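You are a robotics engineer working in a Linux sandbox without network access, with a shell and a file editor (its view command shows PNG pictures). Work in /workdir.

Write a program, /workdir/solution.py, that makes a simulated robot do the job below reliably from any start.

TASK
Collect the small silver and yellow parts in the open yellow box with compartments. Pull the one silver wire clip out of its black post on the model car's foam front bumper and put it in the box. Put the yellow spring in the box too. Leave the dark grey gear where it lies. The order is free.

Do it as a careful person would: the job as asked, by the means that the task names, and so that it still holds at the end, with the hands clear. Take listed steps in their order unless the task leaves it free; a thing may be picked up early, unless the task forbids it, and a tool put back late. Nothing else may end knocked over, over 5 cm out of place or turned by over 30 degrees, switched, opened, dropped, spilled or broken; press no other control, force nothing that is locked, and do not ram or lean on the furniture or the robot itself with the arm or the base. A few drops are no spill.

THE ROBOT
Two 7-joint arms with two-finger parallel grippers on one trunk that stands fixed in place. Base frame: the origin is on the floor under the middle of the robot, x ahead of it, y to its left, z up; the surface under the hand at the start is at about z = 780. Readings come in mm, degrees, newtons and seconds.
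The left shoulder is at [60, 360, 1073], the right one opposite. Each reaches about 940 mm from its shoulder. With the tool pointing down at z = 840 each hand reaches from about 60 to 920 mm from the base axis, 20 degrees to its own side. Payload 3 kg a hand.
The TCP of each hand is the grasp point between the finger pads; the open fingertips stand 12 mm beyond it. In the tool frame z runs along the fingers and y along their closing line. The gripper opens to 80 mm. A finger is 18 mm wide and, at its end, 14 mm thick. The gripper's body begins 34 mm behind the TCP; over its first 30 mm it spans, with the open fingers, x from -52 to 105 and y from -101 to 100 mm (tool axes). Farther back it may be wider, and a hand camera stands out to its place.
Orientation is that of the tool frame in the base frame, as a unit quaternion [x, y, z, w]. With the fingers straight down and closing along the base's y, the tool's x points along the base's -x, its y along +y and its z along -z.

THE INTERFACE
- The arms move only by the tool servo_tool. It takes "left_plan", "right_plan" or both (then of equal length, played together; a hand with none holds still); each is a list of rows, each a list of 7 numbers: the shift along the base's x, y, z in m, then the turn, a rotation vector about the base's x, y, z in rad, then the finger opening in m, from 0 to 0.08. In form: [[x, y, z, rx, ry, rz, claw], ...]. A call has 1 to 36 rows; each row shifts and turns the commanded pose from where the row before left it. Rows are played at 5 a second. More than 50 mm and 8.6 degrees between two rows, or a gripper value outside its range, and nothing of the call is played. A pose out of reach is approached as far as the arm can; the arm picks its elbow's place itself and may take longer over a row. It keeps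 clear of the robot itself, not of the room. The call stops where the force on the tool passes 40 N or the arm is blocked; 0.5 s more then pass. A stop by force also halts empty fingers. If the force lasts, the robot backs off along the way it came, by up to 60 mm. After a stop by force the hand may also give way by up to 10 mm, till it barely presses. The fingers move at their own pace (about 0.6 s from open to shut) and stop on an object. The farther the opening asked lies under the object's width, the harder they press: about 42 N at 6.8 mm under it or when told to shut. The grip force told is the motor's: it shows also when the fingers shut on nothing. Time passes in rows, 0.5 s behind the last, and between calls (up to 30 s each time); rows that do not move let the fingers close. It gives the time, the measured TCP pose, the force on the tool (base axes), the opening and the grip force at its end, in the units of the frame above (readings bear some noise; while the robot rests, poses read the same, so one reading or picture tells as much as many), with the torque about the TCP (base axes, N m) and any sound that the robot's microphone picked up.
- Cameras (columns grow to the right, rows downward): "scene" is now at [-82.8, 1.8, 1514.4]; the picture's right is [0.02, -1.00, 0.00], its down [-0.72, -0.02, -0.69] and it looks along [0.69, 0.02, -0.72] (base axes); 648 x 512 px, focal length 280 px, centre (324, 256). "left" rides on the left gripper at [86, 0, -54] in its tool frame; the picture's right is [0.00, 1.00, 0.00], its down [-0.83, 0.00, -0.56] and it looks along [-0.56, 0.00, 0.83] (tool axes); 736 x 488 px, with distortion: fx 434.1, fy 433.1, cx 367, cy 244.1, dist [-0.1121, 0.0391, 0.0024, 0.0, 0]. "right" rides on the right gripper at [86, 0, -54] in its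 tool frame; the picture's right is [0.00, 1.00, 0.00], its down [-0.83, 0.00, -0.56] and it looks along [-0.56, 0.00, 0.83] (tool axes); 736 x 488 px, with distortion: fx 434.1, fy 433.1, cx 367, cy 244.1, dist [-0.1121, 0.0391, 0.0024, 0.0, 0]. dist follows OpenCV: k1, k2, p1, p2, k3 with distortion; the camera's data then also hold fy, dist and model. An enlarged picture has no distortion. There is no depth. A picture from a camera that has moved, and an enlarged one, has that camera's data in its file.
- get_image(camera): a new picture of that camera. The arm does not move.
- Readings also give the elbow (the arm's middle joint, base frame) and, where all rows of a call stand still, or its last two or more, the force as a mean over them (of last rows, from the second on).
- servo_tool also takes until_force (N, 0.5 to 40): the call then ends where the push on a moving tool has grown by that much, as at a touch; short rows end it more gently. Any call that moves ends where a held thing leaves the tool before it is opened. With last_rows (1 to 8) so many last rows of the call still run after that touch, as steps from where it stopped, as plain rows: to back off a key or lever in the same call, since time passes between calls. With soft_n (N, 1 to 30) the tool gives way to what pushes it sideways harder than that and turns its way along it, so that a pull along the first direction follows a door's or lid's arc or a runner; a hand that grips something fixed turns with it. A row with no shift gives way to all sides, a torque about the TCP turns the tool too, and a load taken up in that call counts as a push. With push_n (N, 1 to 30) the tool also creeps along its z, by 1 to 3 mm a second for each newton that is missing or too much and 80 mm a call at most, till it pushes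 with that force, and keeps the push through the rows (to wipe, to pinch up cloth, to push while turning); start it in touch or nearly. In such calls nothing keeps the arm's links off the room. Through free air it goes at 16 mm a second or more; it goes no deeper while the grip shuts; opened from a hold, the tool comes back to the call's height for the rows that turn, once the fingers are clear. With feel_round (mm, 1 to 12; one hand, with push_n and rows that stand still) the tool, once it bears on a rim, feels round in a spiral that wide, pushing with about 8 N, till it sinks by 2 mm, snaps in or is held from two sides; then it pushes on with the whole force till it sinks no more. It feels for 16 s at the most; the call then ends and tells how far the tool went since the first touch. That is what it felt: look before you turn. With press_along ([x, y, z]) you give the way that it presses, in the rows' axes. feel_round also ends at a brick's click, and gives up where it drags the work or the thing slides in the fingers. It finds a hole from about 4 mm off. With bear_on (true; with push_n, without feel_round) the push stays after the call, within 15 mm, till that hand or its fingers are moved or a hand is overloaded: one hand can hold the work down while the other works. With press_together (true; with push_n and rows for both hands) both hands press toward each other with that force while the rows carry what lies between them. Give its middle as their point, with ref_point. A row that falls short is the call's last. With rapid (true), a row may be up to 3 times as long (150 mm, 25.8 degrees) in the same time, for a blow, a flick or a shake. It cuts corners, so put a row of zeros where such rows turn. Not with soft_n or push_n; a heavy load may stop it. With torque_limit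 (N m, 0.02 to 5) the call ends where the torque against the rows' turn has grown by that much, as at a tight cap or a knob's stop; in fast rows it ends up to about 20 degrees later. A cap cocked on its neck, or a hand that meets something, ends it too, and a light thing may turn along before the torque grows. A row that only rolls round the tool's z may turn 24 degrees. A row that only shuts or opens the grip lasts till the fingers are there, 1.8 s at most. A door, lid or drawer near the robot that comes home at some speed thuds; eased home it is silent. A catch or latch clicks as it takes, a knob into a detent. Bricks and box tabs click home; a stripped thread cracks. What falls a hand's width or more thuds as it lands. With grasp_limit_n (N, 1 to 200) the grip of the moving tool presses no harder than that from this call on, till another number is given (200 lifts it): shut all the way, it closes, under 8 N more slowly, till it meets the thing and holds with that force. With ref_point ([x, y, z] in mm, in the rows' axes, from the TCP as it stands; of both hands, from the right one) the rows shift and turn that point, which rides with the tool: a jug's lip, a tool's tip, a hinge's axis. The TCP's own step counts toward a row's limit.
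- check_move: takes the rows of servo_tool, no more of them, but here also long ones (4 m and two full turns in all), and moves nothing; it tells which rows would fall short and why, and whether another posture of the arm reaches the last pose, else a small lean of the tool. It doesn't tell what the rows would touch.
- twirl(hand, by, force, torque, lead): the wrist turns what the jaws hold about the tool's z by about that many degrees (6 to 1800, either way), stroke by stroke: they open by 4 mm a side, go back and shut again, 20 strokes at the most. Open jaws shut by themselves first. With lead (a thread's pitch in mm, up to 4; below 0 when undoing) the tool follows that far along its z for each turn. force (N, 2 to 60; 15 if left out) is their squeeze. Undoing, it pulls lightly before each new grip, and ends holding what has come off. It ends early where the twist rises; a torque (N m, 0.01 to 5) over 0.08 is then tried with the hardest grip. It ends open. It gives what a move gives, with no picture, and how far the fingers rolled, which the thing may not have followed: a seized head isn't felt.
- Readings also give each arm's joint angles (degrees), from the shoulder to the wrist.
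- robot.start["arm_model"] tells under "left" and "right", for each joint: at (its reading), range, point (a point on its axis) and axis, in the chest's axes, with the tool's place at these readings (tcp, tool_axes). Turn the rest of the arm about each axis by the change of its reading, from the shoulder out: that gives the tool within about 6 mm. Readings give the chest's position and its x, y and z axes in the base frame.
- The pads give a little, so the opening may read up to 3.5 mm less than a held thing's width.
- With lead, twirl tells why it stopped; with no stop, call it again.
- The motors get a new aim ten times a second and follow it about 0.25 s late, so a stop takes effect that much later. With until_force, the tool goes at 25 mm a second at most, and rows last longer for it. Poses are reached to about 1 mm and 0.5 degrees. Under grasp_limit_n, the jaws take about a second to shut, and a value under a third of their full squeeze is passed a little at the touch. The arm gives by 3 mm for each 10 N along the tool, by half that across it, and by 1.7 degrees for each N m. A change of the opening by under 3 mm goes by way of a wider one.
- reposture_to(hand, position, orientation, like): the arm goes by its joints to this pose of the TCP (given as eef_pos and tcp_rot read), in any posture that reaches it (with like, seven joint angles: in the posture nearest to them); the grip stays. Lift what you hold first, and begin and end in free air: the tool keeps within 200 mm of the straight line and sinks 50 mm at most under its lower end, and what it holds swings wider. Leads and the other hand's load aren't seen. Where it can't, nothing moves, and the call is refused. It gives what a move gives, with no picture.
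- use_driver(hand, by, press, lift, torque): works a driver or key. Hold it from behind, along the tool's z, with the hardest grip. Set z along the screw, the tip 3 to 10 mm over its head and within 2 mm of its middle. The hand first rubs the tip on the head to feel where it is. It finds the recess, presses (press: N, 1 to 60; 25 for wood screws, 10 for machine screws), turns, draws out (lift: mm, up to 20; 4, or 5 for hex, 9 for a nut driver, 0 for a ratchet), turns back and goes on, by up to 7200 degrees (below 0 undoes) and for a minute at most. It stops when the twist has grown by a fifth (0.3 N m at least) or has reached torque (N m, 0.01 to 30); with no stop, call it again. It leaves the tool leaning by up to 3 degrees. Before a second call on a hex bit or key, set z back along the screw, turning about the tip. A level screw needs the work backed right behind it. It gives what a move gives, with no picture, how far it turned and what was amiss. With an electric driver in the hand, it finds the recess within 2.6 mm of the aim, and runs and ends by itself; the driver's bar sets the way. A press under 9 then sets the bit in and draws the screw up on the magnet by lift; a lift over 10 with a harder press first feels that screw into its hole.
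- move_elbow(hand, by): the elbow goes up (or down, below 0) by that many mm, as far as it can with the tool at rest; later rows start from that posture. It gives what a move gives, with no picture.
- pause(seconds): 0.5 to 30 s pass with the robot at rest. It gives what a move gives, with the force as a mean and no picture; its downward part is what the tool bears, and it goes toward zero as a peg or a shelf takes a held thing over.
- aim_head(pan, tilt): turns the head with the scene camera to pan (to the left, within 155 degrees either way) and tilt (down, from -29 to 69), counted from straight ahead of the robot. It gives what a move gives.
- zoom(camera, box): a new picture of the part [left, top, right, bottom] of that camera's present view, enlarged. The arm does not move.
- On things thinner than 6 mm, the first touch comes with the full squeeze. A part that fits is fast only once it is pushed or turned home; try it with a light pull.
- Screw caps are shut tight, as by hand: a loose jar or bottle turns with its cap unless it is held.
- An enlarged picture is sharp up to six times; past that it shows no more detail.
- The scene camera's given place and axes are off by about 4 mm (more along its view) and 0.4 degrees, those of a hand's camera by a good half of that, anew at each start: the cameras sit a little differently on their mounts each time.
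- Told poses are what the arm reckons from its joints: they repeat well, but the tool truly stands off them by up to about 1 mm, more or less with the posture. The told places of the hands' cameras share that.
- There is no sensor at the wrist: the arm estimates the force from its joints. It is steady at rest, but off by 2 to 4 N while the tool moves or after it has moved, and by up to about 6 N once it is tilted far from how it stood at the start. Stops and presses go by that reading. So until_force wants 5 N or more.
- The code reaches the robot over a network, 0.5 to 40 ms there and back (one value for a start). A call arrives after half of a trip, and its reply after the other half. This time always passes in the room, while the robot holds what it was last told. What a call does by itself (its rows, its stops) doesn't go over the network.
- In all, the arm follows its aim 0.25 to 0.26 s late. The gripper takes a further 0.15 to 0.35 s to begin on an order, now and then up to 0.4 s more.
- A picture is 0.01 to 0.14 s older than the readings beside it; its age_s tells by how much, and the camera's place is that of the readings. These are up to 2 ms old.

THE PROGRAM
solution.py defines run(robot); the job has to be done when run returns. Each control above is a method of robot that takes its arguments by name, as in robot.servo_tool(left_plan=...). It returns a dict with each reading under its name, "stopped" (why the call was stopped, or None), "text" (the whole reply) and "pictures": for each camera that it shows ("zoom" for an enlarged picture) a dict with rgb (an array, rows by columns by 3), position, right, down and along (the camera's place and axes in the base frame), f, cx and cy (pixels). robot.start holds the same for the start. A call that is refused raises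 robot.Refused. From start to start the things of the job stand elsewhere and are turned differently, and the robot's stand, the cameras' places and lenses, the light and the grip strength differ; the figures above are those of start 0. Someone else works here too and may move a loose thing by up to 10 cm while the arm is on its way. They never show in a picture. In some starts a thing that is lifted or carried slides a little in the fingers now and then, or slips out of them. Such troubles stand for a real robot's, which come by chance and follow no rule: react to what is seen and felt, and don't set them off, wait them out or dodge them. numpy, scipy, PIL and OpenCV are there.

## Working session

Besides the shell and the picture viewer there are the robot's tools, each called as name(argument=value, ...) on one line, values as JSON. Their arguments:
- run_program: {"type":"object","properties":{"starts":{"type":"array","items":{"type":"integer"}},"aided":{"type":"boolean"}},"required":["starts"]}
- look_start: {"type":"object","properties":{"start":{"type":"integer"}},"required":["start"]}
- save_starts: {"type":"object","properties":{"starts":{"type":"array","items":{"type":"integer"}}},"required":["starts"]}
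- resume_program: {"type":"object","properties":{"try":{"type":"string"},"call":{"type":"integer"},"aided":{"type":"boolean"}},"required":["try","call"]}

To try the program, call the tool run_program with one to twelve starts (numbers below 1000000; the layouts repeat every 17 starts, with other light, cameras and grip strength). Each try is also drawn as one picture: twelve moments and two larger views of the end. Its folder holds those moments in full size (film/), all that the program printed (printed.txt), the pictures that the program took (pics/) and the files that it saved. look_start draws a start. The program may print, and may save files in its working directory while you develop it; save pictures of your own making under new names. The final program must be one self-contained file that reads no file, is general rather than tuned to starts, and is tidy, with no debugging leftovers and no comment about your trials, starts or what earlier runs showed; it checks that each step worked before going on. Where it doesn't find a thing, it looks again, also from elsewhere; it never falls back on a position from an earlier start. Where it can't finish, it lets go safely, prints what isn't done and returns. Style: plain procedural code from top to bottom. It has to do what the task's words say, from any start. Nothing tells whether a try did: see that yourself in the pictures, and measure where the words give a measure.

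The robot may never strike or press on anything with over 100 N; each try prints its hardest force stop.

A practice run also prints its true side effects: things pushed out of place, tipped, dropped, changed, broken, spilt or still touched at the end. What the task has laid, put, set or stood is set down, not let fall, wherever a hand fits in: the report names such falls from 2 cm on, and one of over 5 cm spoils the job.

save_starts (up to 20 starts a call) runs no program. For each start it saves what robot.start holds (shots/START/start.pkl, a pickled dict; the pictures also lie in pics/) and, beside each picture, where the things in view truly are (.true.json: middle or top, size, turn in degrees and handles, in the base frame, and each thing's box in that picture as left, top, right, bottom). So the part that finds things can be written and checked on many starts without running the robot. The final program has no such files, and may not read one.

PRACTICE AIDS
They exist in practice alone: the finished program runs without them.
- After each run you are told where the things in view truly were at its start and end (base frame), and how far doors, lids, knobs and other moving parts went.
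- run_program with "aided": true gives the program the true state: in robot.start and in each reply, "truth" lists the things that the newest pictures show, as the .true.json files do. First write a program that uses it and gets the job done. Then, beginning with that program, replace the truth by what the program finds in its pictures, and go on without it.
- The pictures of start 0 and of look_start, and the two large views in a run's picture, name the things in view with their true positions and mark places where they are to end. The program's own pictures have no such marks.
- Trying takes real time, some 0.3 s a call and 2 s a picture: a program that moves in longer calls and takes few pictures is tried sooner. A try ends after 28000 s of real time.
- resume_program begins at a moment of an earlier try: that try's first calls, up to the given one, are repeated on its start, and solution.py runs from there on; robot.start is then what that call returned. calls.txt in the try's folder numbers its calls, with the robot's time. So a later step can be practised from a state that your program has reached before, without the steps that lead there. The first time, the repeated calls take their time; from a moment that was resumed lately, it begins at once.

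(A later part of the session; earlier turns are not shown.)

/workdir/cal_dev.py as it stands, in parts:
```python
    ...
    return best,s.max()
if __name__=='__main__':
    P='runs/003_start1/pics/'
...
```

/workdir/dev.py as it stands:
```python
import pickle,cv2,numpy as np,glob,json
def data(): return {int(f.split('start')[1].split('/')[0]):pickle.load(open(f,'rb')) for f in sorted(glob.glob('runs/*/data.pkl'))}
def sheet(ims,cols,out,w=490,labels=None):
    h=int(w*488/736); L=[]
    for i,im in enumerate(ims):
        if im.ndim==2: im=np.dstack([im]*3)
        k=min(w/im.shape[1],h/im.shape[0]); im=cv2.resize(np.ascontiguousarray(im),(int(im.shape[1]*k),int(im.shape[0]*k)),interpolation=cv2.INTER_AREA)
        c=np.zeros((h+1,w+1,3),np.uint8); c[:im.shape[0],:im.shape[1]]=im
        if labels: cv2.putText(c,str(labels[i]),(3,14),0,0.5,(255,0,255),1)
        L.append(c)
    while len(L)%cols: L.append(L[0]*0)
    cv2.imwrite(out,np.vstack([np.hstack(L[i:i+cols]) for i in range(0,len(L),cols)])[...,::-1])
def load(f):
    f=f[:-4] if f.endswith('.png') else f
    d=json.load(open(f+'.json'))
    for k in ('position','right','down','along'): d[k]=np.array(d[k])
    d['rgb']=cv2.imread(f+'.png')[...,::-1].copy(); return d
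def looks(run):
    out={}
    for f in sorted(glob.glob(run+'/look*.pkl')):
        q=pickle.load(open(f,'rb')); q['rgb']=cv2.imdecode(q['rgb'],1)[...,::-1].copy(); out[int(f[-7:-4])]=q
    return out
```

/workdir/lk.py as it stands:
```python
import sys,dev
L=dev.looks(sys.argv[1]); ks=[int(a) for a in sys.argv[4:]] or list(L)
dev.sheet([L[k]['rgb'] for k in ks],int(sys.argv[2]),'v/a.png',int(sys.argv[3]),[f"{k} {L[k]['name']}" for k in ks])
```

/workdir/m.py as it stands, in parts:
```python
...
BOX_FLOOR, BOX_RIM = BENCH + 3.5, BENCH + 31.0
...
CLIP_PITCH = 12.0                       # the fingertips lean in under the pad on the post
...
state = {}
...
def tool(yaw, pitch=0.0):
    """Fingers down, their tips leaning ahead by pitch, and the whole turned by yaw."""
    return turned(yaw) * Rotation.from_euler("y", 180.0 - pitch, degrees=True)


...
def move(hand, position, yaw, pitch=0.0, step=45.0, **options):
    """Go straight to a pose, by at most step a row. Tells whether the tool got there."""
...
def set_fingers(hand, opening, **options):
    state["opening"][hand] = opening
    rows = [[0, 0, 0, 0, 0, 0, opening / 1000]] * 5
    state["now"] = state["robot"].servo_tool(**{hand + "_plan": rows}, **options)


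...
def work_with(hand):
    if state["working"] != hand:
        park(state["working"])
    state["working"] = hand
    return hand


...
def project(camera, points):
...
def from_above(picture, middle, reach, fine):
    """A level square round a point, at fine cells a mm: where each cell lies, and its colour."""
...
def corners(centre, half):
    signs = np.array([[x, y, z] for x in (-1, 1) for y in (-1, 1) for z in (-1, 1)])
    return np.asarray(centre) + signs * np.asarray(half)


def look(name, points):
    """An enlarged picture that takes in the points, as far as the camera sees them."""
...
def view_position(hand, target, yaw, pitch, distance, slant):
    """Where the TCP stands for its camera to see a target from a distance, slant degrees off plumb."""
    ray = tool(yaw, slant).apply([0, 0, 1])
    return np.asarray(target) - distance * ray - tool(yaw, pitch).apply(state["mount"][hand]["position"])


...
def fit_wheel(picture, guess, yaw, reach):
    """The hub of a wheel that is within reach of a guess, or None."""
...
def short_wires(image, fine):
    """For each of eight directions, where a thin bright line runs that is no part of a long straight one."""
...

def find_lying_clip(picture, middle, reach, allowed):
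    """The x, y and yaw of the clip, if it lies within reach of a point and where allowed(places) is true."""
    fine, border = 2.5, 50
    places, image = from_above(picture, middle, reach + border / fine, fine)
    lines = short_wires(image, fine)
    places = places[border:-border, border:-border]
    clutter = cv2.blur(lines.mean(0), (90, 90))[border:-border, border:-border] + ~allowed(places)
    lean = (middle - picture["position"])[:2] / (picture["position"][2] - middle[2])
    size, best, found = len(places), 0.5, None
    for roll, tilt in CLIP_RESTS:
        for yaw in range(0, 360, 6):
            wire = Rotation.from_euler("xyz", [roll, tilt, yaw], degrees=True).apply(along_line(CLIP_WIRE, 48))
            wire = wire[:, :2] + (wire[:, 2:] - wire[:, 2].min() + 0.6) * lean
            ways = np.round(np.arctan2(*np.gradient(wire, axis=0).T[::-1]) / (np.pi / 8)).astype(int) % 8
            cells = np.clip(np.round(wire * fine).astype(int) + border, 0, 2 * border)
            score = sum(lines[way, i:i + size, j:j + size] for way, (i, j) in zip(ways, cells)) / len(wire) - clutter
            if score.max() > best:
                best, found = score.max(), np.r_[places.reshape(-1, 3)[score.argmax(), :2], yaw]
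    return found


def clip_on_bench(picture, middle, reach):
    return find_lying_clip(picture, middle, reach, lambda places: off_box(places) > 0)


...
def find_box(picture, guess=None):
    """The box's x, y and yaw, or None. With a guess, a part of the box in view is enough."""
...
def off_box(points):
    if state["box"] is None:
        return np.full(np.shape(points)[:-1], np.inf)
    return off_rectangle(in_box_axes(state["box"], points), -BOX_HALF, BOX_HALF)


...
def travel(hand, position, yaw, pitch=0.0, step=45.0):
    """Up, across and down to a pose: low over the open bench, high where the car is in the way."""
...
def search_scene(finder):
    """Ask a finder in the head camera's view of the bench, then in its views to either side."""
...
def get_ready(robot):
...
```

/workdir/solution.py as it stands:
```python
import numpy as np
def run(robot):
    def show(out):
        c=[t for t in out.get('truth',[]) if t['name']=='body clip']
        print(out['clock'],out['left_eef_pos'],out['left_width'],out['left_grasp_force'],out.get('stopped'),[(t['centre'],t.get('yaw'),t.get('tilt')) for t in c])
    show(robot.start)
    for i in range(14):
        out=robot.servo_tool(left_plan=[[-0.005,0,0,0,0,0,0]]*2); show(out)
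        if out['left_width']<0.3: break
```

View /workdir/v/a.png

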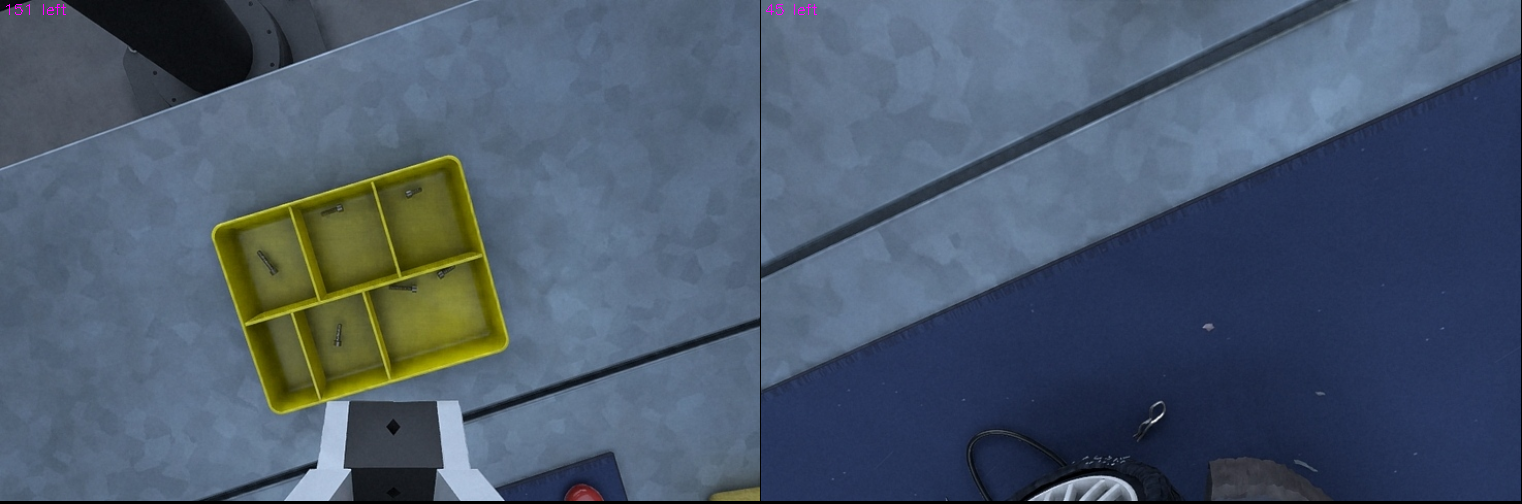

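```bash
cd /workdir; cp v/sol_keep.py solution.py; cat e_drop.py | head -70; for r in 011_start0 012_start11 012_start12 012_start13 012_start14 013_start11; do echo == $r; cut -c1-220 runs/$r/printed.txt | head -24; done
```

```text
import pickle
np.set_printoptions(precision=1,suppress=True)
LOG=open('log.txt','w')
def P(*a): print(*a,file=LOG,flush=True)
def tr(name='body clip'):
    t=[t for t in state['now'].get('truth', []) if t['name']==name]
    return np.array(t[0]['centre']) if t else None
def keep(p,tag,out):
    q=dict(p); q['rgb']=cv2.imencode('.jpg', p['rgb'][..., ::-1], [1, 97])[1]; q['name']=tag; q['T']=tr(); out.append(1)
    pickle.dump(q,open(f'look{len(out):03d}.pkl','wb'))
def run(robot):
    global CLIP_SQUEEZE
    CLIP_SQUEEZE=6
    get_ready(robot); state.update(car=None, box=None); hand='left'; out=[]
    state['car']=search_scene(find_car); box=search_scene(find_box); hub=state['car']['hub']
    rng=np.random.default_rng(int(abs(box[0])*1000))
    loop=locate_clip(hand); P('pull',pull_clip(hand,loop),gap(hand),state['now']['left_grasp_force'])
    for k in range(4):
        while True:
            at=np.array([rng.uniform(340,hub[0]-75),rng.uniform(0,400),880.])
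            if k==1: at[0]=hub[0]-65; at[1]=hub[1]+rng.uniform(130,170)
            if np.linalg.norm(at[:2]-box[:2])>190 or k==1: break
        travel(hand,at,rng.uniform(-40,40)); shift(hand,np.zeros(3)); set_fingers(hand,30); 
        mid=np.r_[tool_pose(hand)[0][:2],780.]; yaw=bearing(hand,mid)
        travel(hand,view_position(hand,mid,yaw,-15,300,8),yaw,-15)
        p=look(hand,corners(mid,[105,105,1])); keep(p,'far',out)
        sc,pose=find_lying_clip(p,mid,95); T=tr(); P(k,'far',round(sc,2),pose,T,'from',mid)
        if T is None: continue
        if np.linalg.norm(pose[:2]-T[:2])>6: pose[:2]=T[:2]
        for again in range(2):
            easy=bearing(hand,pose); yaw=easy+(pose[2]-easy+90)%180-90
            at=np.r_[pose[:2],780.]+turned(pose[2]).apply([-5,0,0])
            if again: break
            set_fingers(hand,18); travel(hand,at+UP*65,yaw)
            p=look(hand,corners([*pose[:2],780],[40,40,1])); keep(p,'near',out)
            sc,pose=find_lying_clip(p,np.r_[pose[:2],780.],20); P(k,'near',round(sc,2),pose)
        move(hand,at+UP*22,yaw,step=15)
        move(hand,at+UP*8,yaw,step=2,until_force=5); P(' touch',tool_pose(hand)[0],push(hand),state['now']['stopped'] is not None)
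        set_fingers(hand,0,grasp_limit_n=6); P(' shut',gap(hand),state['now']['left_grasp_force'],push(hand),tool_pose(hand)[0][2],tr())
        shift(hand,UP*85,20); P(' up',gap(hand),state['now']['left_grasp_force'],tr()-tool_pose(hand)[0])
        if tr()[2]<800: break
== 011_start0
[{'name': 'body clip', 'centre': [515.0, 201.0, 781.0], 'size': [11.0, 7.0, 31.0], 'yaw': -89.0, 'tilt': 81, 'foot_top_z': [773.0, 788.0]}]
== 012_start11
The left hand was stopped: stopped in row 5 (left hand): the held thing left the tool; the commanded pose is now the measured one
The left hand was stopped: stopped in row 6 (left hand): the force on the tool passed its limit at 40 N (the readings are from after the stop); the commanded pose is now the measured one
The left hand was stopped: stopped in row 11 (left hand): the force on the tool passed its limit at 52 N (the readings are from after the stop); the commanded pose is now the measured one
The left hand was stopped: stopped in row 2 (left hand): the force on the tool changed by as much as was asked; the commanded pose now lies on the row's line, as far along as the tool got
The left hand was stopped: stopped in row 9 (left hand): the force on the tool passed its limit at 44 N (the readings are from after the stop); the commanded pose is now the measured one
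The left hand was stopped: stopped in row 1 (left hand): the force on the tool changed by as much as was asked; the commanded pose now lies on the row's line, as far along as the tool got
The left hand was stopped: stopped in row 6 (left hand): the force on the tool passed its limit at 50 N (the readings are from after the stop); the commanded pose is now the measured one
The left hand was stopped: stopped in row 5 (left hand): the force on the tool passed its limit at 42 N (the readings are from after the stop); the commanded pose is now the measured one
The left hand was stopped: stopped in row 6 (left hand): the force on the tool changed by as much as was asked; the commanded pose now lies on the row's line, as far along as the tool got
The left hand was stopped: stopped in row 6 (left hand): the force on the tool passed its limit at 53 N (the readings are from after the stop); the commanded pose is now the measured one
The left hand was stopped: stopped in row 13 (left hand): the force on the tool passed its limit at 40 N (the readings are from after the stop); the commanded pose is now the measured one
The left hand was stopped: stopped in row 3 (left hand): the force on the tool changed by as much as was asked; the commanded pose now lies on the row's line, as far along as the tool got
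The left hand was stopped: stopped in row 3 (left hand): the held thing left the tool; the commanded pose is now the measured one
== 012_start12
The left hand was stopped: stopped in row 8 (left hand): the force on the tool changed by as much as was asked; the commanded pose now lies on the row's line, as far along as the tool got
The left hand was stopped: stopped in row 7 (left hand): the force on the tool changed by as much as was asked; the commanded pose now lies on the row's line, as far along as the tool got
== 012_start13
The left hand was stopped: stopped in row 8 (left hand): the held thing left the tool; the commanded pose is now the measured one
The left hand was stopped: stopped in row 7 (left hand): the force on the tool changed by as much as was asked; the commanded pose now lies on the row's line, as far along as the tool got
The left hand was stopped: stopped in row 6 (left hand): the force on the tool changed by as much as was asked; the commanded pose now lies on the row's line, as far along as the tool got
The left hand was stopped: stopped in row 5 (left hand): the held thing left the tool; the commanded pose is now the measured one
The left hand was stopped: stopped in row 7 (left hand): the force on the tool changed by as much as was asked; the commanded pose now lies on the row's line, as far along as the tool got
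The left hand was stopped: stopped in row 7 (left hand): the force on the tool passed its limit at 40 N (the readings are from after the stop); the commanded pose is now the measured one
== 012_start14
The left hand was stopped: stopped in row 9 (left hand): the held thing left the tool; the commanded pose is now the measured one
The left hand was stopped: stopped in row 7 (left hand): the force on the tool changed by as much as was asked; the commanded pose now lies on the row's line, as far along as the tool got
The left hand was stopped: stopped in row 2 (left hand): the force on the tool changed by as much as was asked; the commanded pose now lies on the row's line, as far along as the tool got
The left hand was stopped: stopped in row 7 (left hand): the force on the tool changed by as much as was asked; the commanded pose now lies on the row's line, as far along as the tool got
The left hand was stopped: stopped in row 8 (left hand): the force on the tool changed by as much as was asked; the commanded pose now lies on the row's line, as far along as the tool got
== 013_start11
at 28.6 [769.3, 136.6, 917.4] 23.8 0.0 [ 0.6 -0.5  1.9] [([786.0, 137.0, 912.0], -90.0, 90)]
grip 31.8 [769.1, 135.9, 917.5] 9.4 4.0 [-0.2  1.4  0.7] [([786.0, 136.0, 912.0], -90.0, 90)]
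The left hand was stopped: stopped in row 5 (left hand): the held thing left the tool; the commanded pose is now the measured one
pull 33.3 [761.5, 135.4, 916.9] 1.4 4.7 [-2.8  0.8  1.2] [([786.0, 136.0, 912.0], -90.0, 90)]
```

```bash
cd /workdir; ls runs/016_start0/film runs/015_start0/film; python3 - <<'E'
import json,glob
for f in glob.glob('shots/0/pics/*.true.json')[:3]:
    print(f)
    for t in json.load(open(f)) if isinstance(json.load(open(f)),list) else json.load(open(f)).get('things',[]):
        print('  ',t.get('name'),t.get('centre'),t.get('size'),t.get('foot_top_z'))
E
```

```text
runs/015_start0/film:
00_0s.png
01_14s.png
02_32s.png
03_49s.png
04_69s.png
05_88s.png
06_104s.png
07_125s.png
08_147s.png
09_179s.png
10_210s.png
11_227s.png

runs/016_start0/film:
00_0s.png
01_7s.png
02_7s.png
03_14s.png
04_19s.png
05_26s.png
06_26s.png
07_32s.png
08_37s.png
09_43s.png
10_43s.png
11_45s.png
shots/0/pics/000_scene.true.json
   front left body pad [740.0, 187.0, 922.0] None None
   body clip [736.0, 187.0, 912.0] [11.0, 7.0, 31.0] [909.0, 916.0]
   parts tray [382.0, 7.0, 795.0] [160.0, 128.0, 31.0] [780.0, 811.0]
   shock spring [470.0, -110.0, 802.0] [24.0, 20.0, 45.0] [780.0, 825.0]
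   rear left body pad [700.0, -284.0, 955.0] None None
   rear left wheel nut [650.0, -226.0, 880.0] [20.0, 17.0, 6.0] [871.0, 889.0]
   rear left wheel hub [662.0, -226.0, 880.0] None None
   rear left wheel [672.0, -226.0, 880.0] [102.0, 99.0, 44.0] [830.0, 930.0]
   rear left tyre warmer [671.0, -226.0, 879.0] [118.0, 120.0, 49.0] [818.0, 939.0]
   black battery plug [738.0, -54.0, 888.0] [10.0, 14.0, 17.0] [879.0, 896.0]
   black battery lead [786.0, -31.0, 923.0] None None
   left battery strap [753.0, -115.0, 881.0] None None
   motor fan rotor [729.0, 0.0, 876.0] None None
   dusting brush [680.0, 390.0, 791.0] [220.0, 51.0, 17.0] [783.0, 800.0]
   battery pack [753.0, -120.0, 867.0] [146.0, 47.0, 23.0] [856.0, 879.0]
   front left wheel nut [650.0, 104.0, 880.0] [20.0, 17.0, 6.0] [871.0, 888.0]
shots/0/pics/000_right.true.json
   front left body pad [740.0, 187.0, 922.0] None None
   body clip [736.0, 187.0, 912.0] [11.0, 7.0, 31.0] [909.0, 916.0]
   parts tray [382.0, 7.0, 795.0] [160.0, 128.0, 31.0] [780.0, 811.0]
   shock spring [470.0, -110.0, 802.0] [24.0, 20.0, 45.0] [780.0, 825.0]
   rear left body pad [700.0, -284.0, 955.0] None None
   rear left wheel nut [650.0, -226.0, 880.0] [20.0, 17.0, 6.0] [871.0, 889.0]
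   rear left wheel hub [662.0, -226.0, 880.0] None None
   rear left wheel [672.0, -226.0, 880.0] [102.0, 99.0, 44.0] [830.0, 930.0]
   rear left tyre warmer [671.0, -226.0, 879.0] [118.0, 120.0, 49.0] [818.0, 939.0]
   black battery plug [738.0, -54.0, 888.0] [10.0, 14.0, 17.0] [879.0, 896.0]
   black battery lead [786.0, -31.0, 923.0] None None
   left battery strap [753.0, -115.0, 881.0] None None
   motor fan rotor [729.0, 0.0, 876.0] None None
   dusting brush [680.0, 390.0, 791.0] [220.0, 51.0, 17.0] [783.0, 800.0]
   battery pack [753.0, -120.0, 867.0] [146.0, 47.0, 23.0] [856.0, 879.0]
   front left wheel nut [650.0, 104.0, 880.0] [20.0, 17.0, 6.0] [871.0, 888.0]
shots/0/pics/000_left.true.json
   front left body pad [740.0, 187.0, 922.0] None None
   body clip [736.0, 187.0, 912.0] [11.0, 7.0, 31.0] [909.0, 916.0]
   parts tray [382.0, 7.0, 795.0] [160.0, 128.0, 31.0] [780.0, 811.0]
   shock spring [470.0, -110.0, 802.0] [24.0, 20.0, 45.0] [780.0, 825.0]
   rear left body pad [700.0, -284.0, 955.0] None None
   rear left wheel nut [650.0, -226.0, 880.0] [20.0, 17.0, 6.0] [871.0, 889.0]
   rear left wheel hub [662.0, -226.0, 880.0] None None
   rear left wheel [672.0, -226.0, 880.0] [102.0, 99.0, 44.0] [830.0, 930.0]
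   rear left tyre warmer [671.0, -226.0, 879.0] [118.0, 120.0, 49.0] [818.0, 939.0]
   black battery plug [738.0, -54.0, 888.0] [10.0, 14.0, 17.0] [879.0, 896.0]
   black battery lead [786.0, -31.0, 923.0] None None
   left battery strap [753.0, -115.0, 881.0] None None
   motor fan rotor [729.0, 0.0, 876.0] None None
   dusting brush [680.0, 390.0, 791.0] [220.0, 51.0, 17.0] [783.0, 800.0]
   battery pack [753.0, -120.0, 867.0] [146.0, 47.0, 23.0] [856.0, 879.0]
   front left wheel nut [650.0, 104.0, 880.0] [20.0, 17.0, 6.0] [871.0, 888.0]
```

```bash
cd /workdir; for r in 012_start11 012_start12 012_start13 012_start14; do echo == $r; grep -h 'far\|pull' runs/$r/log.txt; done; python3 -c "
from PIL import Image
print(Image.open('runs/016_start0/film.png').size, Image.open('runs/016_start0/film/09_43s.png').size)"
```

```text
== 012_start11
pull False 19.9 0.1
0 far 0.23 [548.7  72.9 276.    1. ] [789. 137. 912.] from [540.5  11.5 780. ]
1 far 0.35 [549.3 137.9  84.   -1. ] [785. 169. 912.] from [633.1 205.3 780. ]
2 far 0.08 [299.9  63.1 132.    1. ] [786. 187. 860.] from [394.9   0.9 780. ]
3 far 0.38 [549.5 430.6 276.    1. ] [776. 191. 859.] from [618.9 335.6 780. ]
== 012_start12
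pull True 9.1 5.9
0 far 0.74 [548.5 167.2 330.   -1. ] [548. 167. 783.] from [531.9 170.6 780. ]
1 far 0.9 [655.1 159.   72.   -1. ] [654. 160. 787.] from [630.1 177.2 780. ]
== 012_start13
pull True 0.0 0.1
0 far 0.37 [436.7 202.6  36.    1. ] [593. 223. 783.] from [341.7 293.6 780. ]
1 far 0.84 [677.3 217.  126.    1. ] [677. 217. 784.] from [693.5 217.2 780. ]
2 far 0.78 [563.6 462.2  78.   -1. ] [564. 462. 784.] from [492.6 398.8 780. ]
3 far 0.86 [464.9 339.9 270.   -1. ] [465. 341. 784.] from [475.9 368.9 780. ]
== 012_start14
pull True 8.7 15.3
0 far 0.57 [356.4 221.7 168.    1. ] [355. 223. 781.] from [355.8 308.3 780. ]
1 far 0.27 [736.7 367.1 342.   -1. ] [ 660.  262. 1005.] from [641.7 272.9 780. ]
2 far 0.22 [619.3 396.8  84.    1. ] [ 543.  294. 1006.] from [524.3 304.2 780. ]
3 far 0.05 [343.  348.2  72.    1. ] [ 453.  338. 1006.] from [434.  347.2 780. ]
(1280, 1000) (640, 400)
```

View /workdir/runs/016_start0/film.png

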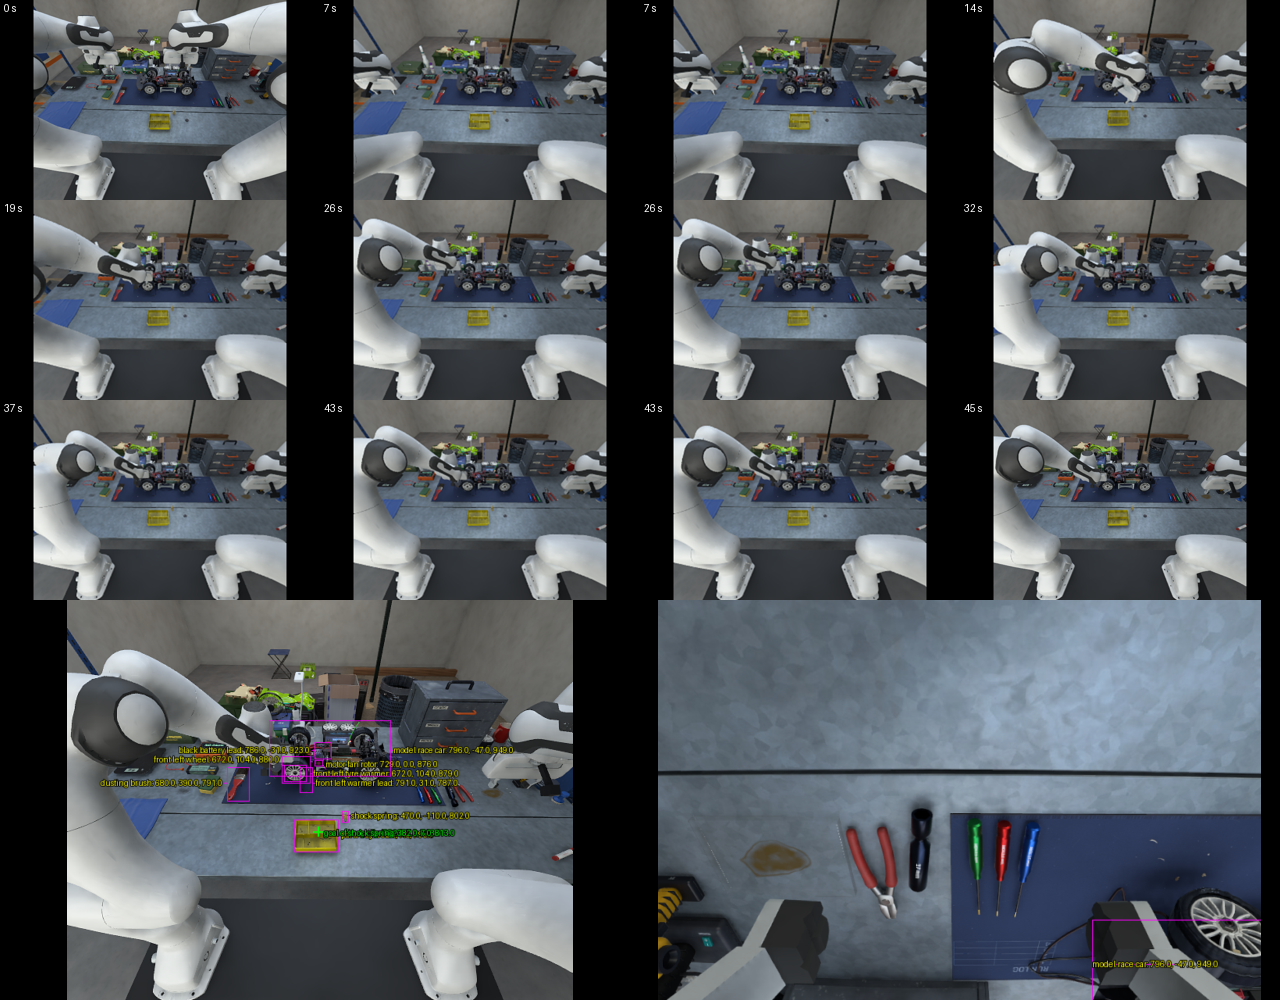

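```bash
cd /workdir; cat > mk.sh <<'E'
#!/bin/bash
# practice: library + shim + an experiment file
cat src/p*.py > m.py; cat m.py "$1" shim.py > solution.py; python3 -m py_compile solution.py
E
chmod +x mk.sh; cat > e_geo.py <<'E'

def run(robot):
    get_ready(robot)
    state["car"] = search_scene(find_car); hub=state["car"]["hub"]
    hand=work_with("left")
    view = view_position(hand, hub + [0, 30, 0], 0, CLIP_PITCH, 280, 50)
    travel(hand, view, 0, CLIP_PITCH)
    hub = fit_wheel(look(hand, corners(hub, [30, 90, 80])), hub, 0, 40); print(hub)
    for tgt,yaw,pitch,slant,dist in (([20,130,-60],0,-20,8,330),([20,100,-60],0,15,55,330),([40,120,-60],-70,15,55,330),([40,220,-90],-20,-20,10,330)):
        pos=view_position(hand,hub+tgt,yaw,pitch,dist,slant); print(pos); pos[2]=max(pos[2],1000 if pitch<0 else 900)
        travel(hand,pos,yaw,pitch); look(hand,corners(hub+tgt,[130,130,60]))
    set_fingers(hand,20)
    for yaw in (0,-90):
        travel(hand,np.array([420,80,1100.]),yaw)
        look("scene",corners([420,80,1150],[120,120,90]))
        h="right"
        for yy,ry in ((80,-330),):
            move(h,np.array([420.,-250,1130]),90,56); look(h,corners([420,80,1150],[130,100,90])); 
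            move(h,np.array([400.,-400,1130]),60,30)
E
./mk.sh e_geo.py
```

```text
(no output)
```

run_program(starts=[0], aided=true)

```text
start 0: the program ran to its end; ended at 53 s after 35 calls; force stops 0; side effects: none; picture: runs/017_start0/film.png
truly, at the start (base frame, mm): front left body pad middle [740.0, 187.0, 922.0], turned to -0.0 degrees (shut -12.0, open 12.0); body clip middle [736.0, 187.0, 912.0], turned -90.0 degrees; parts tray middle [382.0, 7.0, 795.0], turned -89.0 degrees; shock spring middle [470.0, -110.0, 802.0], turned -90.0 degrees; rear left body pad middle [700.0, -284.0, 955.0], turned to -0.0 degrees (shut -12.0, open 12.0); rear left wheel nut middle [650.0, -226.0, 880.0], turned -90.0 degrees; rear left wheel hub middle [662.0, -226.0, 880.0], turned to 0.0 degrees (shut 0.0, open 360.0); rear left wheel middle [672.0, -226.0, 880.0], turned -90.0 degrees; rear left tyre warmer middle [671.0, -226.0, 879.0], turned -90.0 degrees; black battery plug middle [738.0, -54.0, 888.0], turned -90.0 degrees; black battery lead middle [786.0, -31.0, 923.0]; left battery strap middle [753.0, -115.0, 881.0], turned to -0.0 degrees (shut 0.0, open 100.0); motor fan rotor middle [729.0, 0.0, 876.0], turned to 0.0 degrees (shut 0.0, open 360.0); dusting brush middle [680.0, 390.0, 791.0], turned -4.0 degrees; battery pack middle [753.0, -120.0, 867.0], turned -90.0 degrees; front left wheel nut middle [650.0, 104.0, 880.0], turned -90.0 degrees
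truly, at the end (base frame, mm): front left body pad middle [740.0, 187.0, 922.0], turned to -0.0 degrees (shut -12.0, open 12.0); body clip middle [736.0, 187.0, 912.0], turned -90.0 degrees; parts tray middle [382.0, 7.0, 795.0], turned -89.0 degrees; shock spring middle [470.0, -110.0, 802.0], turned -90.0 degrees; front left wheel nut middle [650.0, 104.0, 880.0], turned -90.0 degrees; front left wheel hub middle [662.0, 104.0, 880.0], turned to -0.0 degrees (shut 0.0, open 360.0); socket screw middle [372.0, -18.0, 786.0], turned 72.0 degrees; front left wheel middle [672.0, 104.0, 880.0], turned -90.0 degrees; front left tyre warmer middle [672.0, 104.0, 879.0], turned -90.0 degrees; rear left body pad middle [700.0, -284.0, 955.0], turned to -0.0 degrees (shut -12.0, open 12.0); motor fan rotor middle [729.0, 0.0, 876.0], turned to 0.0 degrees (shut 0.0, open 360.0); pinion gear middle [410.0, -210.0, 787.0], turned -90.0 degrees; rear left wheel nut middle [650.0, -226.0, 880.0], turned -90.0 degrees; rear left wheel hub middle [662.0, -226.0, 880.0], turned to 0.0 degrees (shut 0.0, open 360.0); hex driver middle [653.0, -470.0, 792.0], turned -2.0 degrees; black battery plug middle [738.0, -54.0, 888.0], turned -90.0 degrees
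truly, parts that move: front left body pad turns from -12 (shut) to 12 (open) degrees: -0 at the start, -0 to -0 on the way, -0 at the end; rear left body pad turns from -12 (shut) to 12 (open) degrees: -0 at the start, -0 to -0 on the way, -0 at the end; rear left wheel hub turns from 0 (shut) to 360 (open) degrees: 0 at the start, 0 to 0 on the way, 0 at the end; left battery strap turns from 0 (shut) to 100 (open) degrees: -0 at the start, -0 to -0 on the way, -0 at the end; motor fan rotor turns from 0 (shut) to 360 (open) degrees: 0 at the start, 0 to 0 on the way, 0 at the end; front left wheel hub turns from 0 (shut) to 360 (open) degrees: -0 at the start, -0 to -0 on the way, -0 at the end; front left steering knuckle turns from -18 (shut) to 18 (open) degrees: 0 at the start, 0 to 0 on the way, 0 at the end; middle body pad turns from -4 (shut) to 44 (open) degrees: -0 at the start, -0 to -0 on the way, -0 at the end
[649.5 104.2 880. ]
[ 685.8  234.4 1065.8]
[496.6 204.4 978.7]
[630.6 386.8 978.7]
[ 694.2  322.7 1034. ]
```

```bash
cd /workdir; r=$(ls -d runs/* | tail -1); echo $r; cut -c1-160 $r/log.txt | grep -v fit_; python3 lk.py $r 2 760 $(ls $r/look*.pkl | sed 's/.*look0*//; s/.pkl//' | tail -8)
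```

```text
runs/017_start0
#1 t3.0 l n10 [379.5, 560.5, 1080.3] F [0.5, -1.8, -0.3] w 80.0 0.0 q7 -25.6   
#2 t7.4 r n17 [380.6, -560.1, 1079.7] F [0.9, -0.2, 0.6] w 80.0 0.1 q7 -17.5   
  look scene 5
  find_car -> {'hub': array([644.8, 110.2, 880. ]), 'yaw': np.float64(-0.8787007279116699)} 0.9s
#6 t12.9 l n15 [525.5, 140.7, 1023.9] F [0.1, 0.3, 0.0] w 80.0 0.2 q7 28.9   {'model race car': ([796.0, -47.0, 949.0], -90.0, 0, [853.0, 1046.0])}
  look left 8
#9 t15.9 l n7 [686.4, 234.0, 1065.4] F [0.3, 0.3, -0.7] w 80.0 0.1 q7 14.3   
  look left 11
#12 t19.1 l n8 [496.3, 205.3, 990.2] F [1.5, -1.6, 0.8] w 80.0 0.1 q7 20.7   
#13 t19.8 l n1 [496.2, 203.8, 979.0] F [1.2, -1.4, 0.9] w 80.0 0.0 q7 22.6   
  look left 15
#16 t24.4 l n15 [631.0, 387.3, 978.9] F [-0.1, -1.3, -1.3] w 80.0 0.0 q7 -90.0   
  look left 18
#19 t26.2 l n1 [630.7, 387.2, 990.1] F [-0.2, -0.1, -2.2] w 80.0 0.1 q7 -89.3   
#20 t29.3 l n13 [694.4, 322.1, 1033.9] F [-0.6, 0.0, -0.3] w 80.0 0.0 q7 -15.6   
  look left 22
#23 t32.5 l n5 [694.4, 322.2, 1033.9] F [-0.5, -0.2, -0.5] w 20.5 0.1 q7 -15.7   
#24 t35.6 l n13 [420.2, 80.9, 1099.8] F [0.2, 1.1, -0.2] w 20.5 0.1 q7 34.8   
  look scene 25
#26 t40.5 r n22 [419.8, -250.0, 1130.3] F [0.0, -1.9, -0.4] w 80.0 0.1 q7 -77.7   {'pinion gear': ([410.0, -210.0, 787.0], -90.0, 0, [780.0, 795.0])}
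  look right 28
#29 t43.7 r n8 [399.7, -400.1, 1130.5] F [1.6, 1.4, -0.2] w 80.0 0.0 q7 -57.9   
#30 t48.1 l n19 [420.1, 80.2, 1100.2] F [0.4, -0.1, 0.0] w 20.5 0.1 q7 -52.8   
  look scene 31
#32 t50.2 r n8 [419.9, -249.4, 1129.8] F [0.9, -1.3, -2.0] w 80.0 0.0 q7 -77.6   
  look right 34
#35 t53.4 r n8 [399.9, -400.5, 1129.9] F [1.2, -2.1, 0.2] w 80.0 0.2 q7 -58.0   
END {'front left body pad': ([740.0, 187.0, 922.0], None, None, None), 'body clip': ([736.0, 187.0, 912.0], -90.0, 90, [909.0, 916.0]), 'parts tray': ([382.0, 7
```

View /workdir/v/a.png

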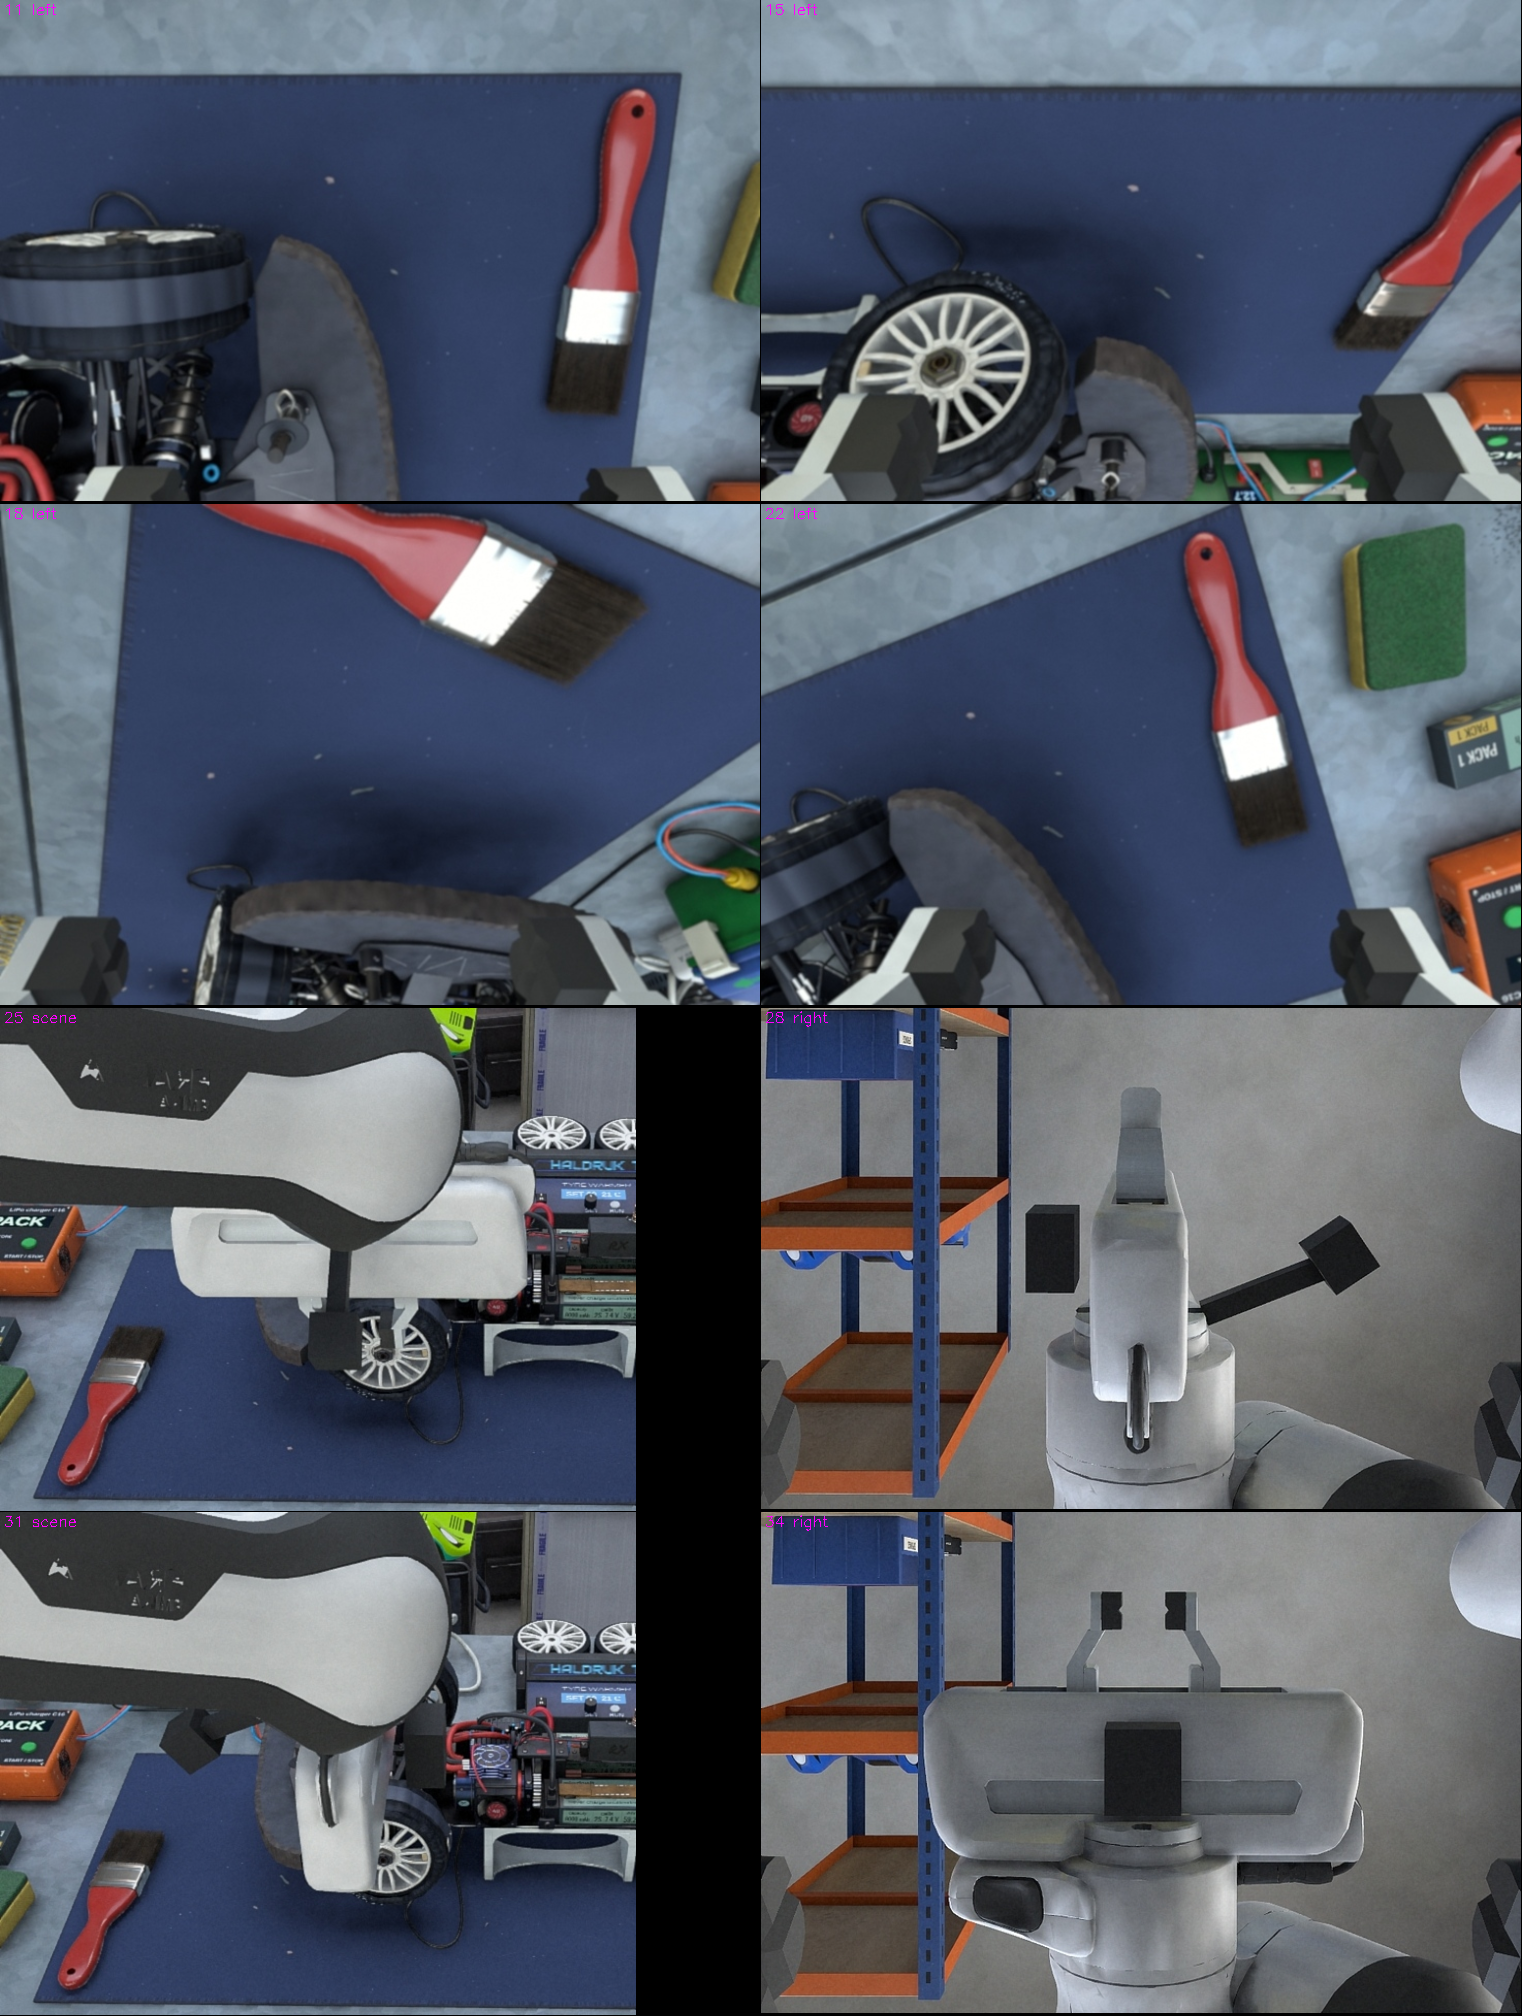

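```bash
cd /workdir; cat > t10.py <<'E'
import dev,m
from m import *
L=dev.looks('runs/017_start0')
def rect(p,origin,u,v,ur,vr,k=2.5):
    us=np.arange(ur[0],ur[1],1/k); vs=np.arange(vr[0],vr[1],1/k)
    P=origin+us[None,:,None]*u+vs[:,None,None]*v
    im=cv2.remap(p['rgb'],project(p,P).astype(np.float32),None,cv2.INTER_LINEAR)
    im=np.clip(255*(im/255.)**0.7,0,255).astype(np.uint8)
    o=im.copy()
    for a in range(int(np.ceil(ur[0]/20))*20,ur[1],20):
        x=int((a-ur[0])*k); cv2.line(o,(x,0),(x,im.shape[0]),(255,255,0),1)
    for a in range(int(np.ceil(vr[0]/20))*20,vr[1],20):
        y=int((a-vr[0])*k); cv2.line(o,(0,y),(im.shape[1],y),(255,255,0),1)
    im=cv2.addWeighted(im,.7,o,.3,0)
    for a in range(int(np.ceil(ur[0]/20))*20,ur[1],20): cv2.putText(im,str(a),(int((a-ur[0])*k)+1,11),0,.38,(255,0,255),1)
    for a in range(int(np.ceil(vr[0]/20))*20,vr[1],20): cv2.putText(im,str(a),(1,int((a-vr[0])*k)-1),0,.38,(255,0,255),1)
    return im
if __name__=='__main__':
    X,Y,Z=np.eye(3); t=np.array([420.2,80.5,1100.])
    R=tool(0); a=rect(L[28],t,R.apply(X),R.apply(Z),(-130,130),(-190,30))
    R=tool(-90); b=rect(L[34],t+R.apply([-20,0,0]),R.apply(Y),R.apply(Z),(-130,130),(-190,30))
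    hub=np.array([650.,104,880])
    c=rect(L[11],hub+[0,0,8],Y,X,(-70,190),(-60,160)); d=rect(L[18],hub+[0,85,0],X,-Z,(-60,200),(-100,120))
    cv2.imwrite('v/a.png',np.vstack([np.hstack([a,b]),np.hstack([c,d])])[...,::-1])
    # triangulate the bumper's tip
    def tri(obs):
        A=[];B=[]
        for k,px in obs:
            p=L[k]; px=np.array(px)*736/760; r=p['along']+(px[0]-p['cx'])/p['f']*p['right']+(px[1]-p['cy'])/p['f']*p['down']; r/=np.linalg.norm(r)
            M=np.eye(3)-np.outer(r,r); A.append(M); B.append(M@p['position'])
        return np.linalg.lstsq(np.vstack(A),np.hstack(B),rcond=None)[0]-hub
    print(L[11]['rgb'].shape, tri([(11,(277,246)),(15,(1096-761,370))]), tri([(11,(279,236)),(15,(1101-761,338))]))
E
python3 t10.py
```

```text
(486, 736, 3) [ 3.40728773 77.35715433  0.70333908] [ -0.2487143   77.52013441 -15.16592435]
```

View /workdir/v/a.png

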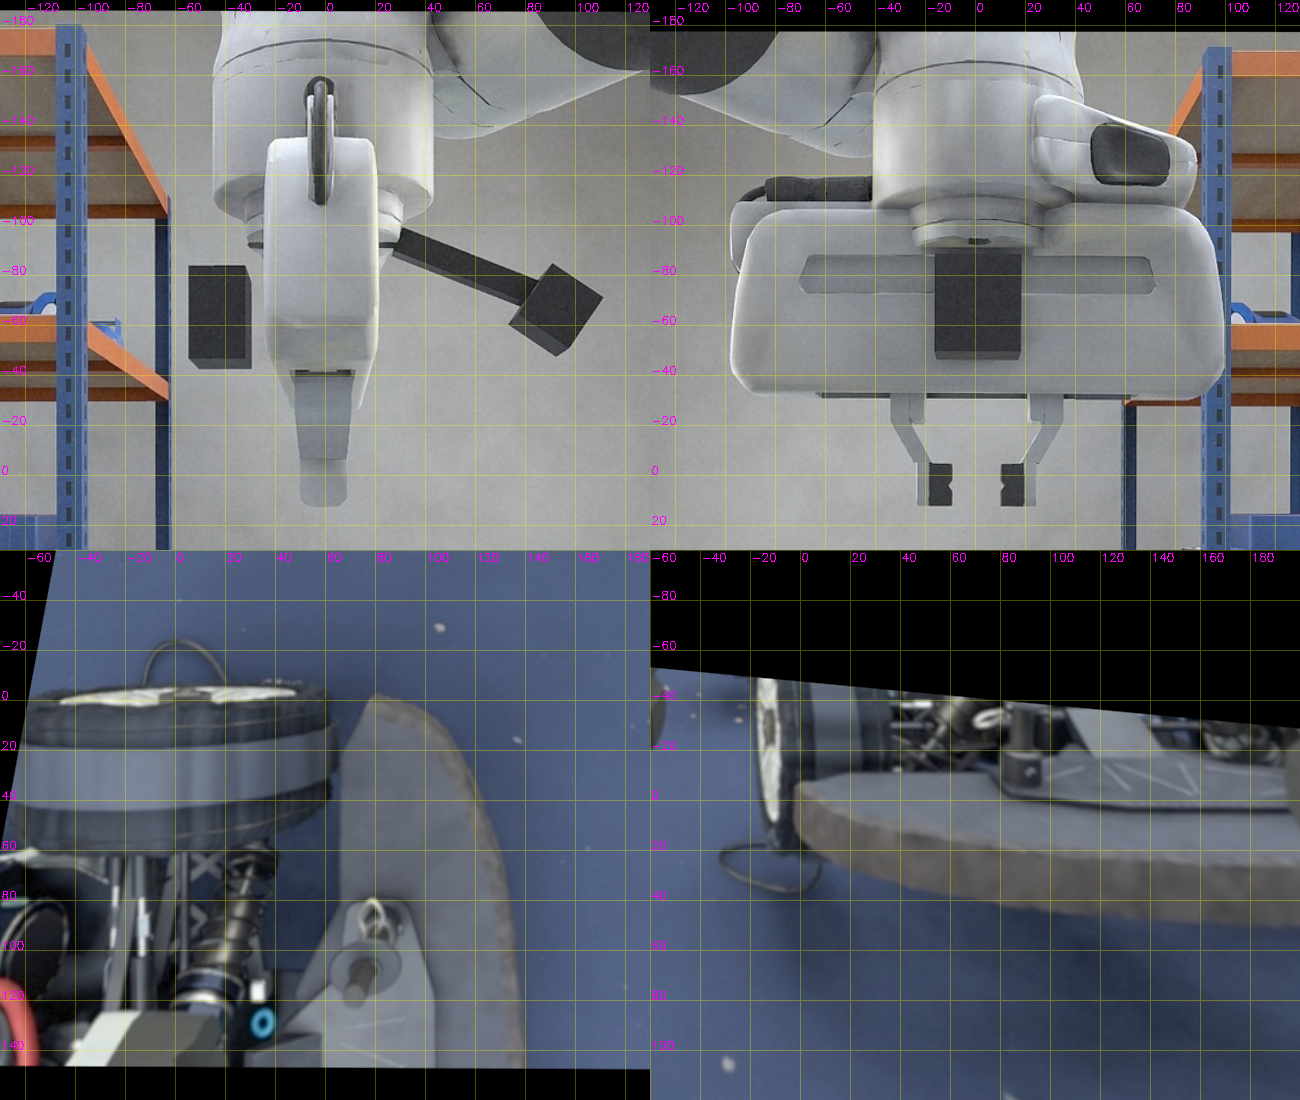

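```bash
cd /workdir; ls runs/015_start1/pics | sed -n '60,90p' | tr '\n' ' '; cat > t11.py <<'E'
import dev,m,glob
from m import *
src=open('m.py').read()
a=src.index('def find_lying_clip'); b=src.index('def clip_on_bench')
exec(src[a:b].replace('len(places), 0.5, None','len(places), -1, None').replace('    return found','    return best,found').replace('find_lying_clip','scored'),m.__dict__)
L=dev.looks('runs/015_start1')
for k in (36,40,49,53,147,151):
    p=L[k]; state['box']=find_box(p)
    sc,f=m.scored(p,np.r_[state['box'][:2],BOX_FLOOR],95,lambda q: off_box(q)==0)
    print(k,sc,f,project(p,[*f[:2],785]))
px=project(p,[*f[:2],785]).astype(int)
places,im=from_above(p,np.r_[f[:2],BOX_FLOOR],40,2.5); ln=short_wires(im,2.5).max(0)
dev.sheet([im.astype(np.uint8),(ln*255).astype(np.uint8)],2,'v/a.png',600)
E
python3 t11.py
```

```text
138_zoom.png 143_zoom.json 143_zoom.png 150_zoom.json 150_zoom.png 154_zoom.json 154_zoom.png 159_zoom.json 159_zoom.png 165_zoom.json 165_zoom.png 170_zoom.json 170_zoom.png 174_zoom.json 174_zoom.png 178_zoom.json 178_zoom.png 179_zoom.json 179_zoom.png 184_zoom.json 184_zoom.png 191_zoom.json 191_zoom.png 201_zoom.json 201_zoom.png 202_zoom.json 202_zoom.png 208_zoom.json 208_zoom.png 214_zoom.json 214_zoom.png 36 0.3798914 [438.01635663 141.79003338   6.        ] [264.25282399 224.7100898 ]
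40 0.39658076 [446.13366774 140.39980703 192.        ] [257.45586503 258.46740571]
49 0.39280617 [438.20753975 141.73842313   6.        ] [263.96086769 225.37460516]
53 0.3704642 [445.49796727 140.72922514 198.        ] [256.49687462 257.5201108 ]
147 0.3726585 [445.72227295 140.53775455 198.        ] [266.55552612 237.43778295]
151 0.37847102 [440.40302155 141.57342471  18.        ] [256.06740386 251.21430336]
```

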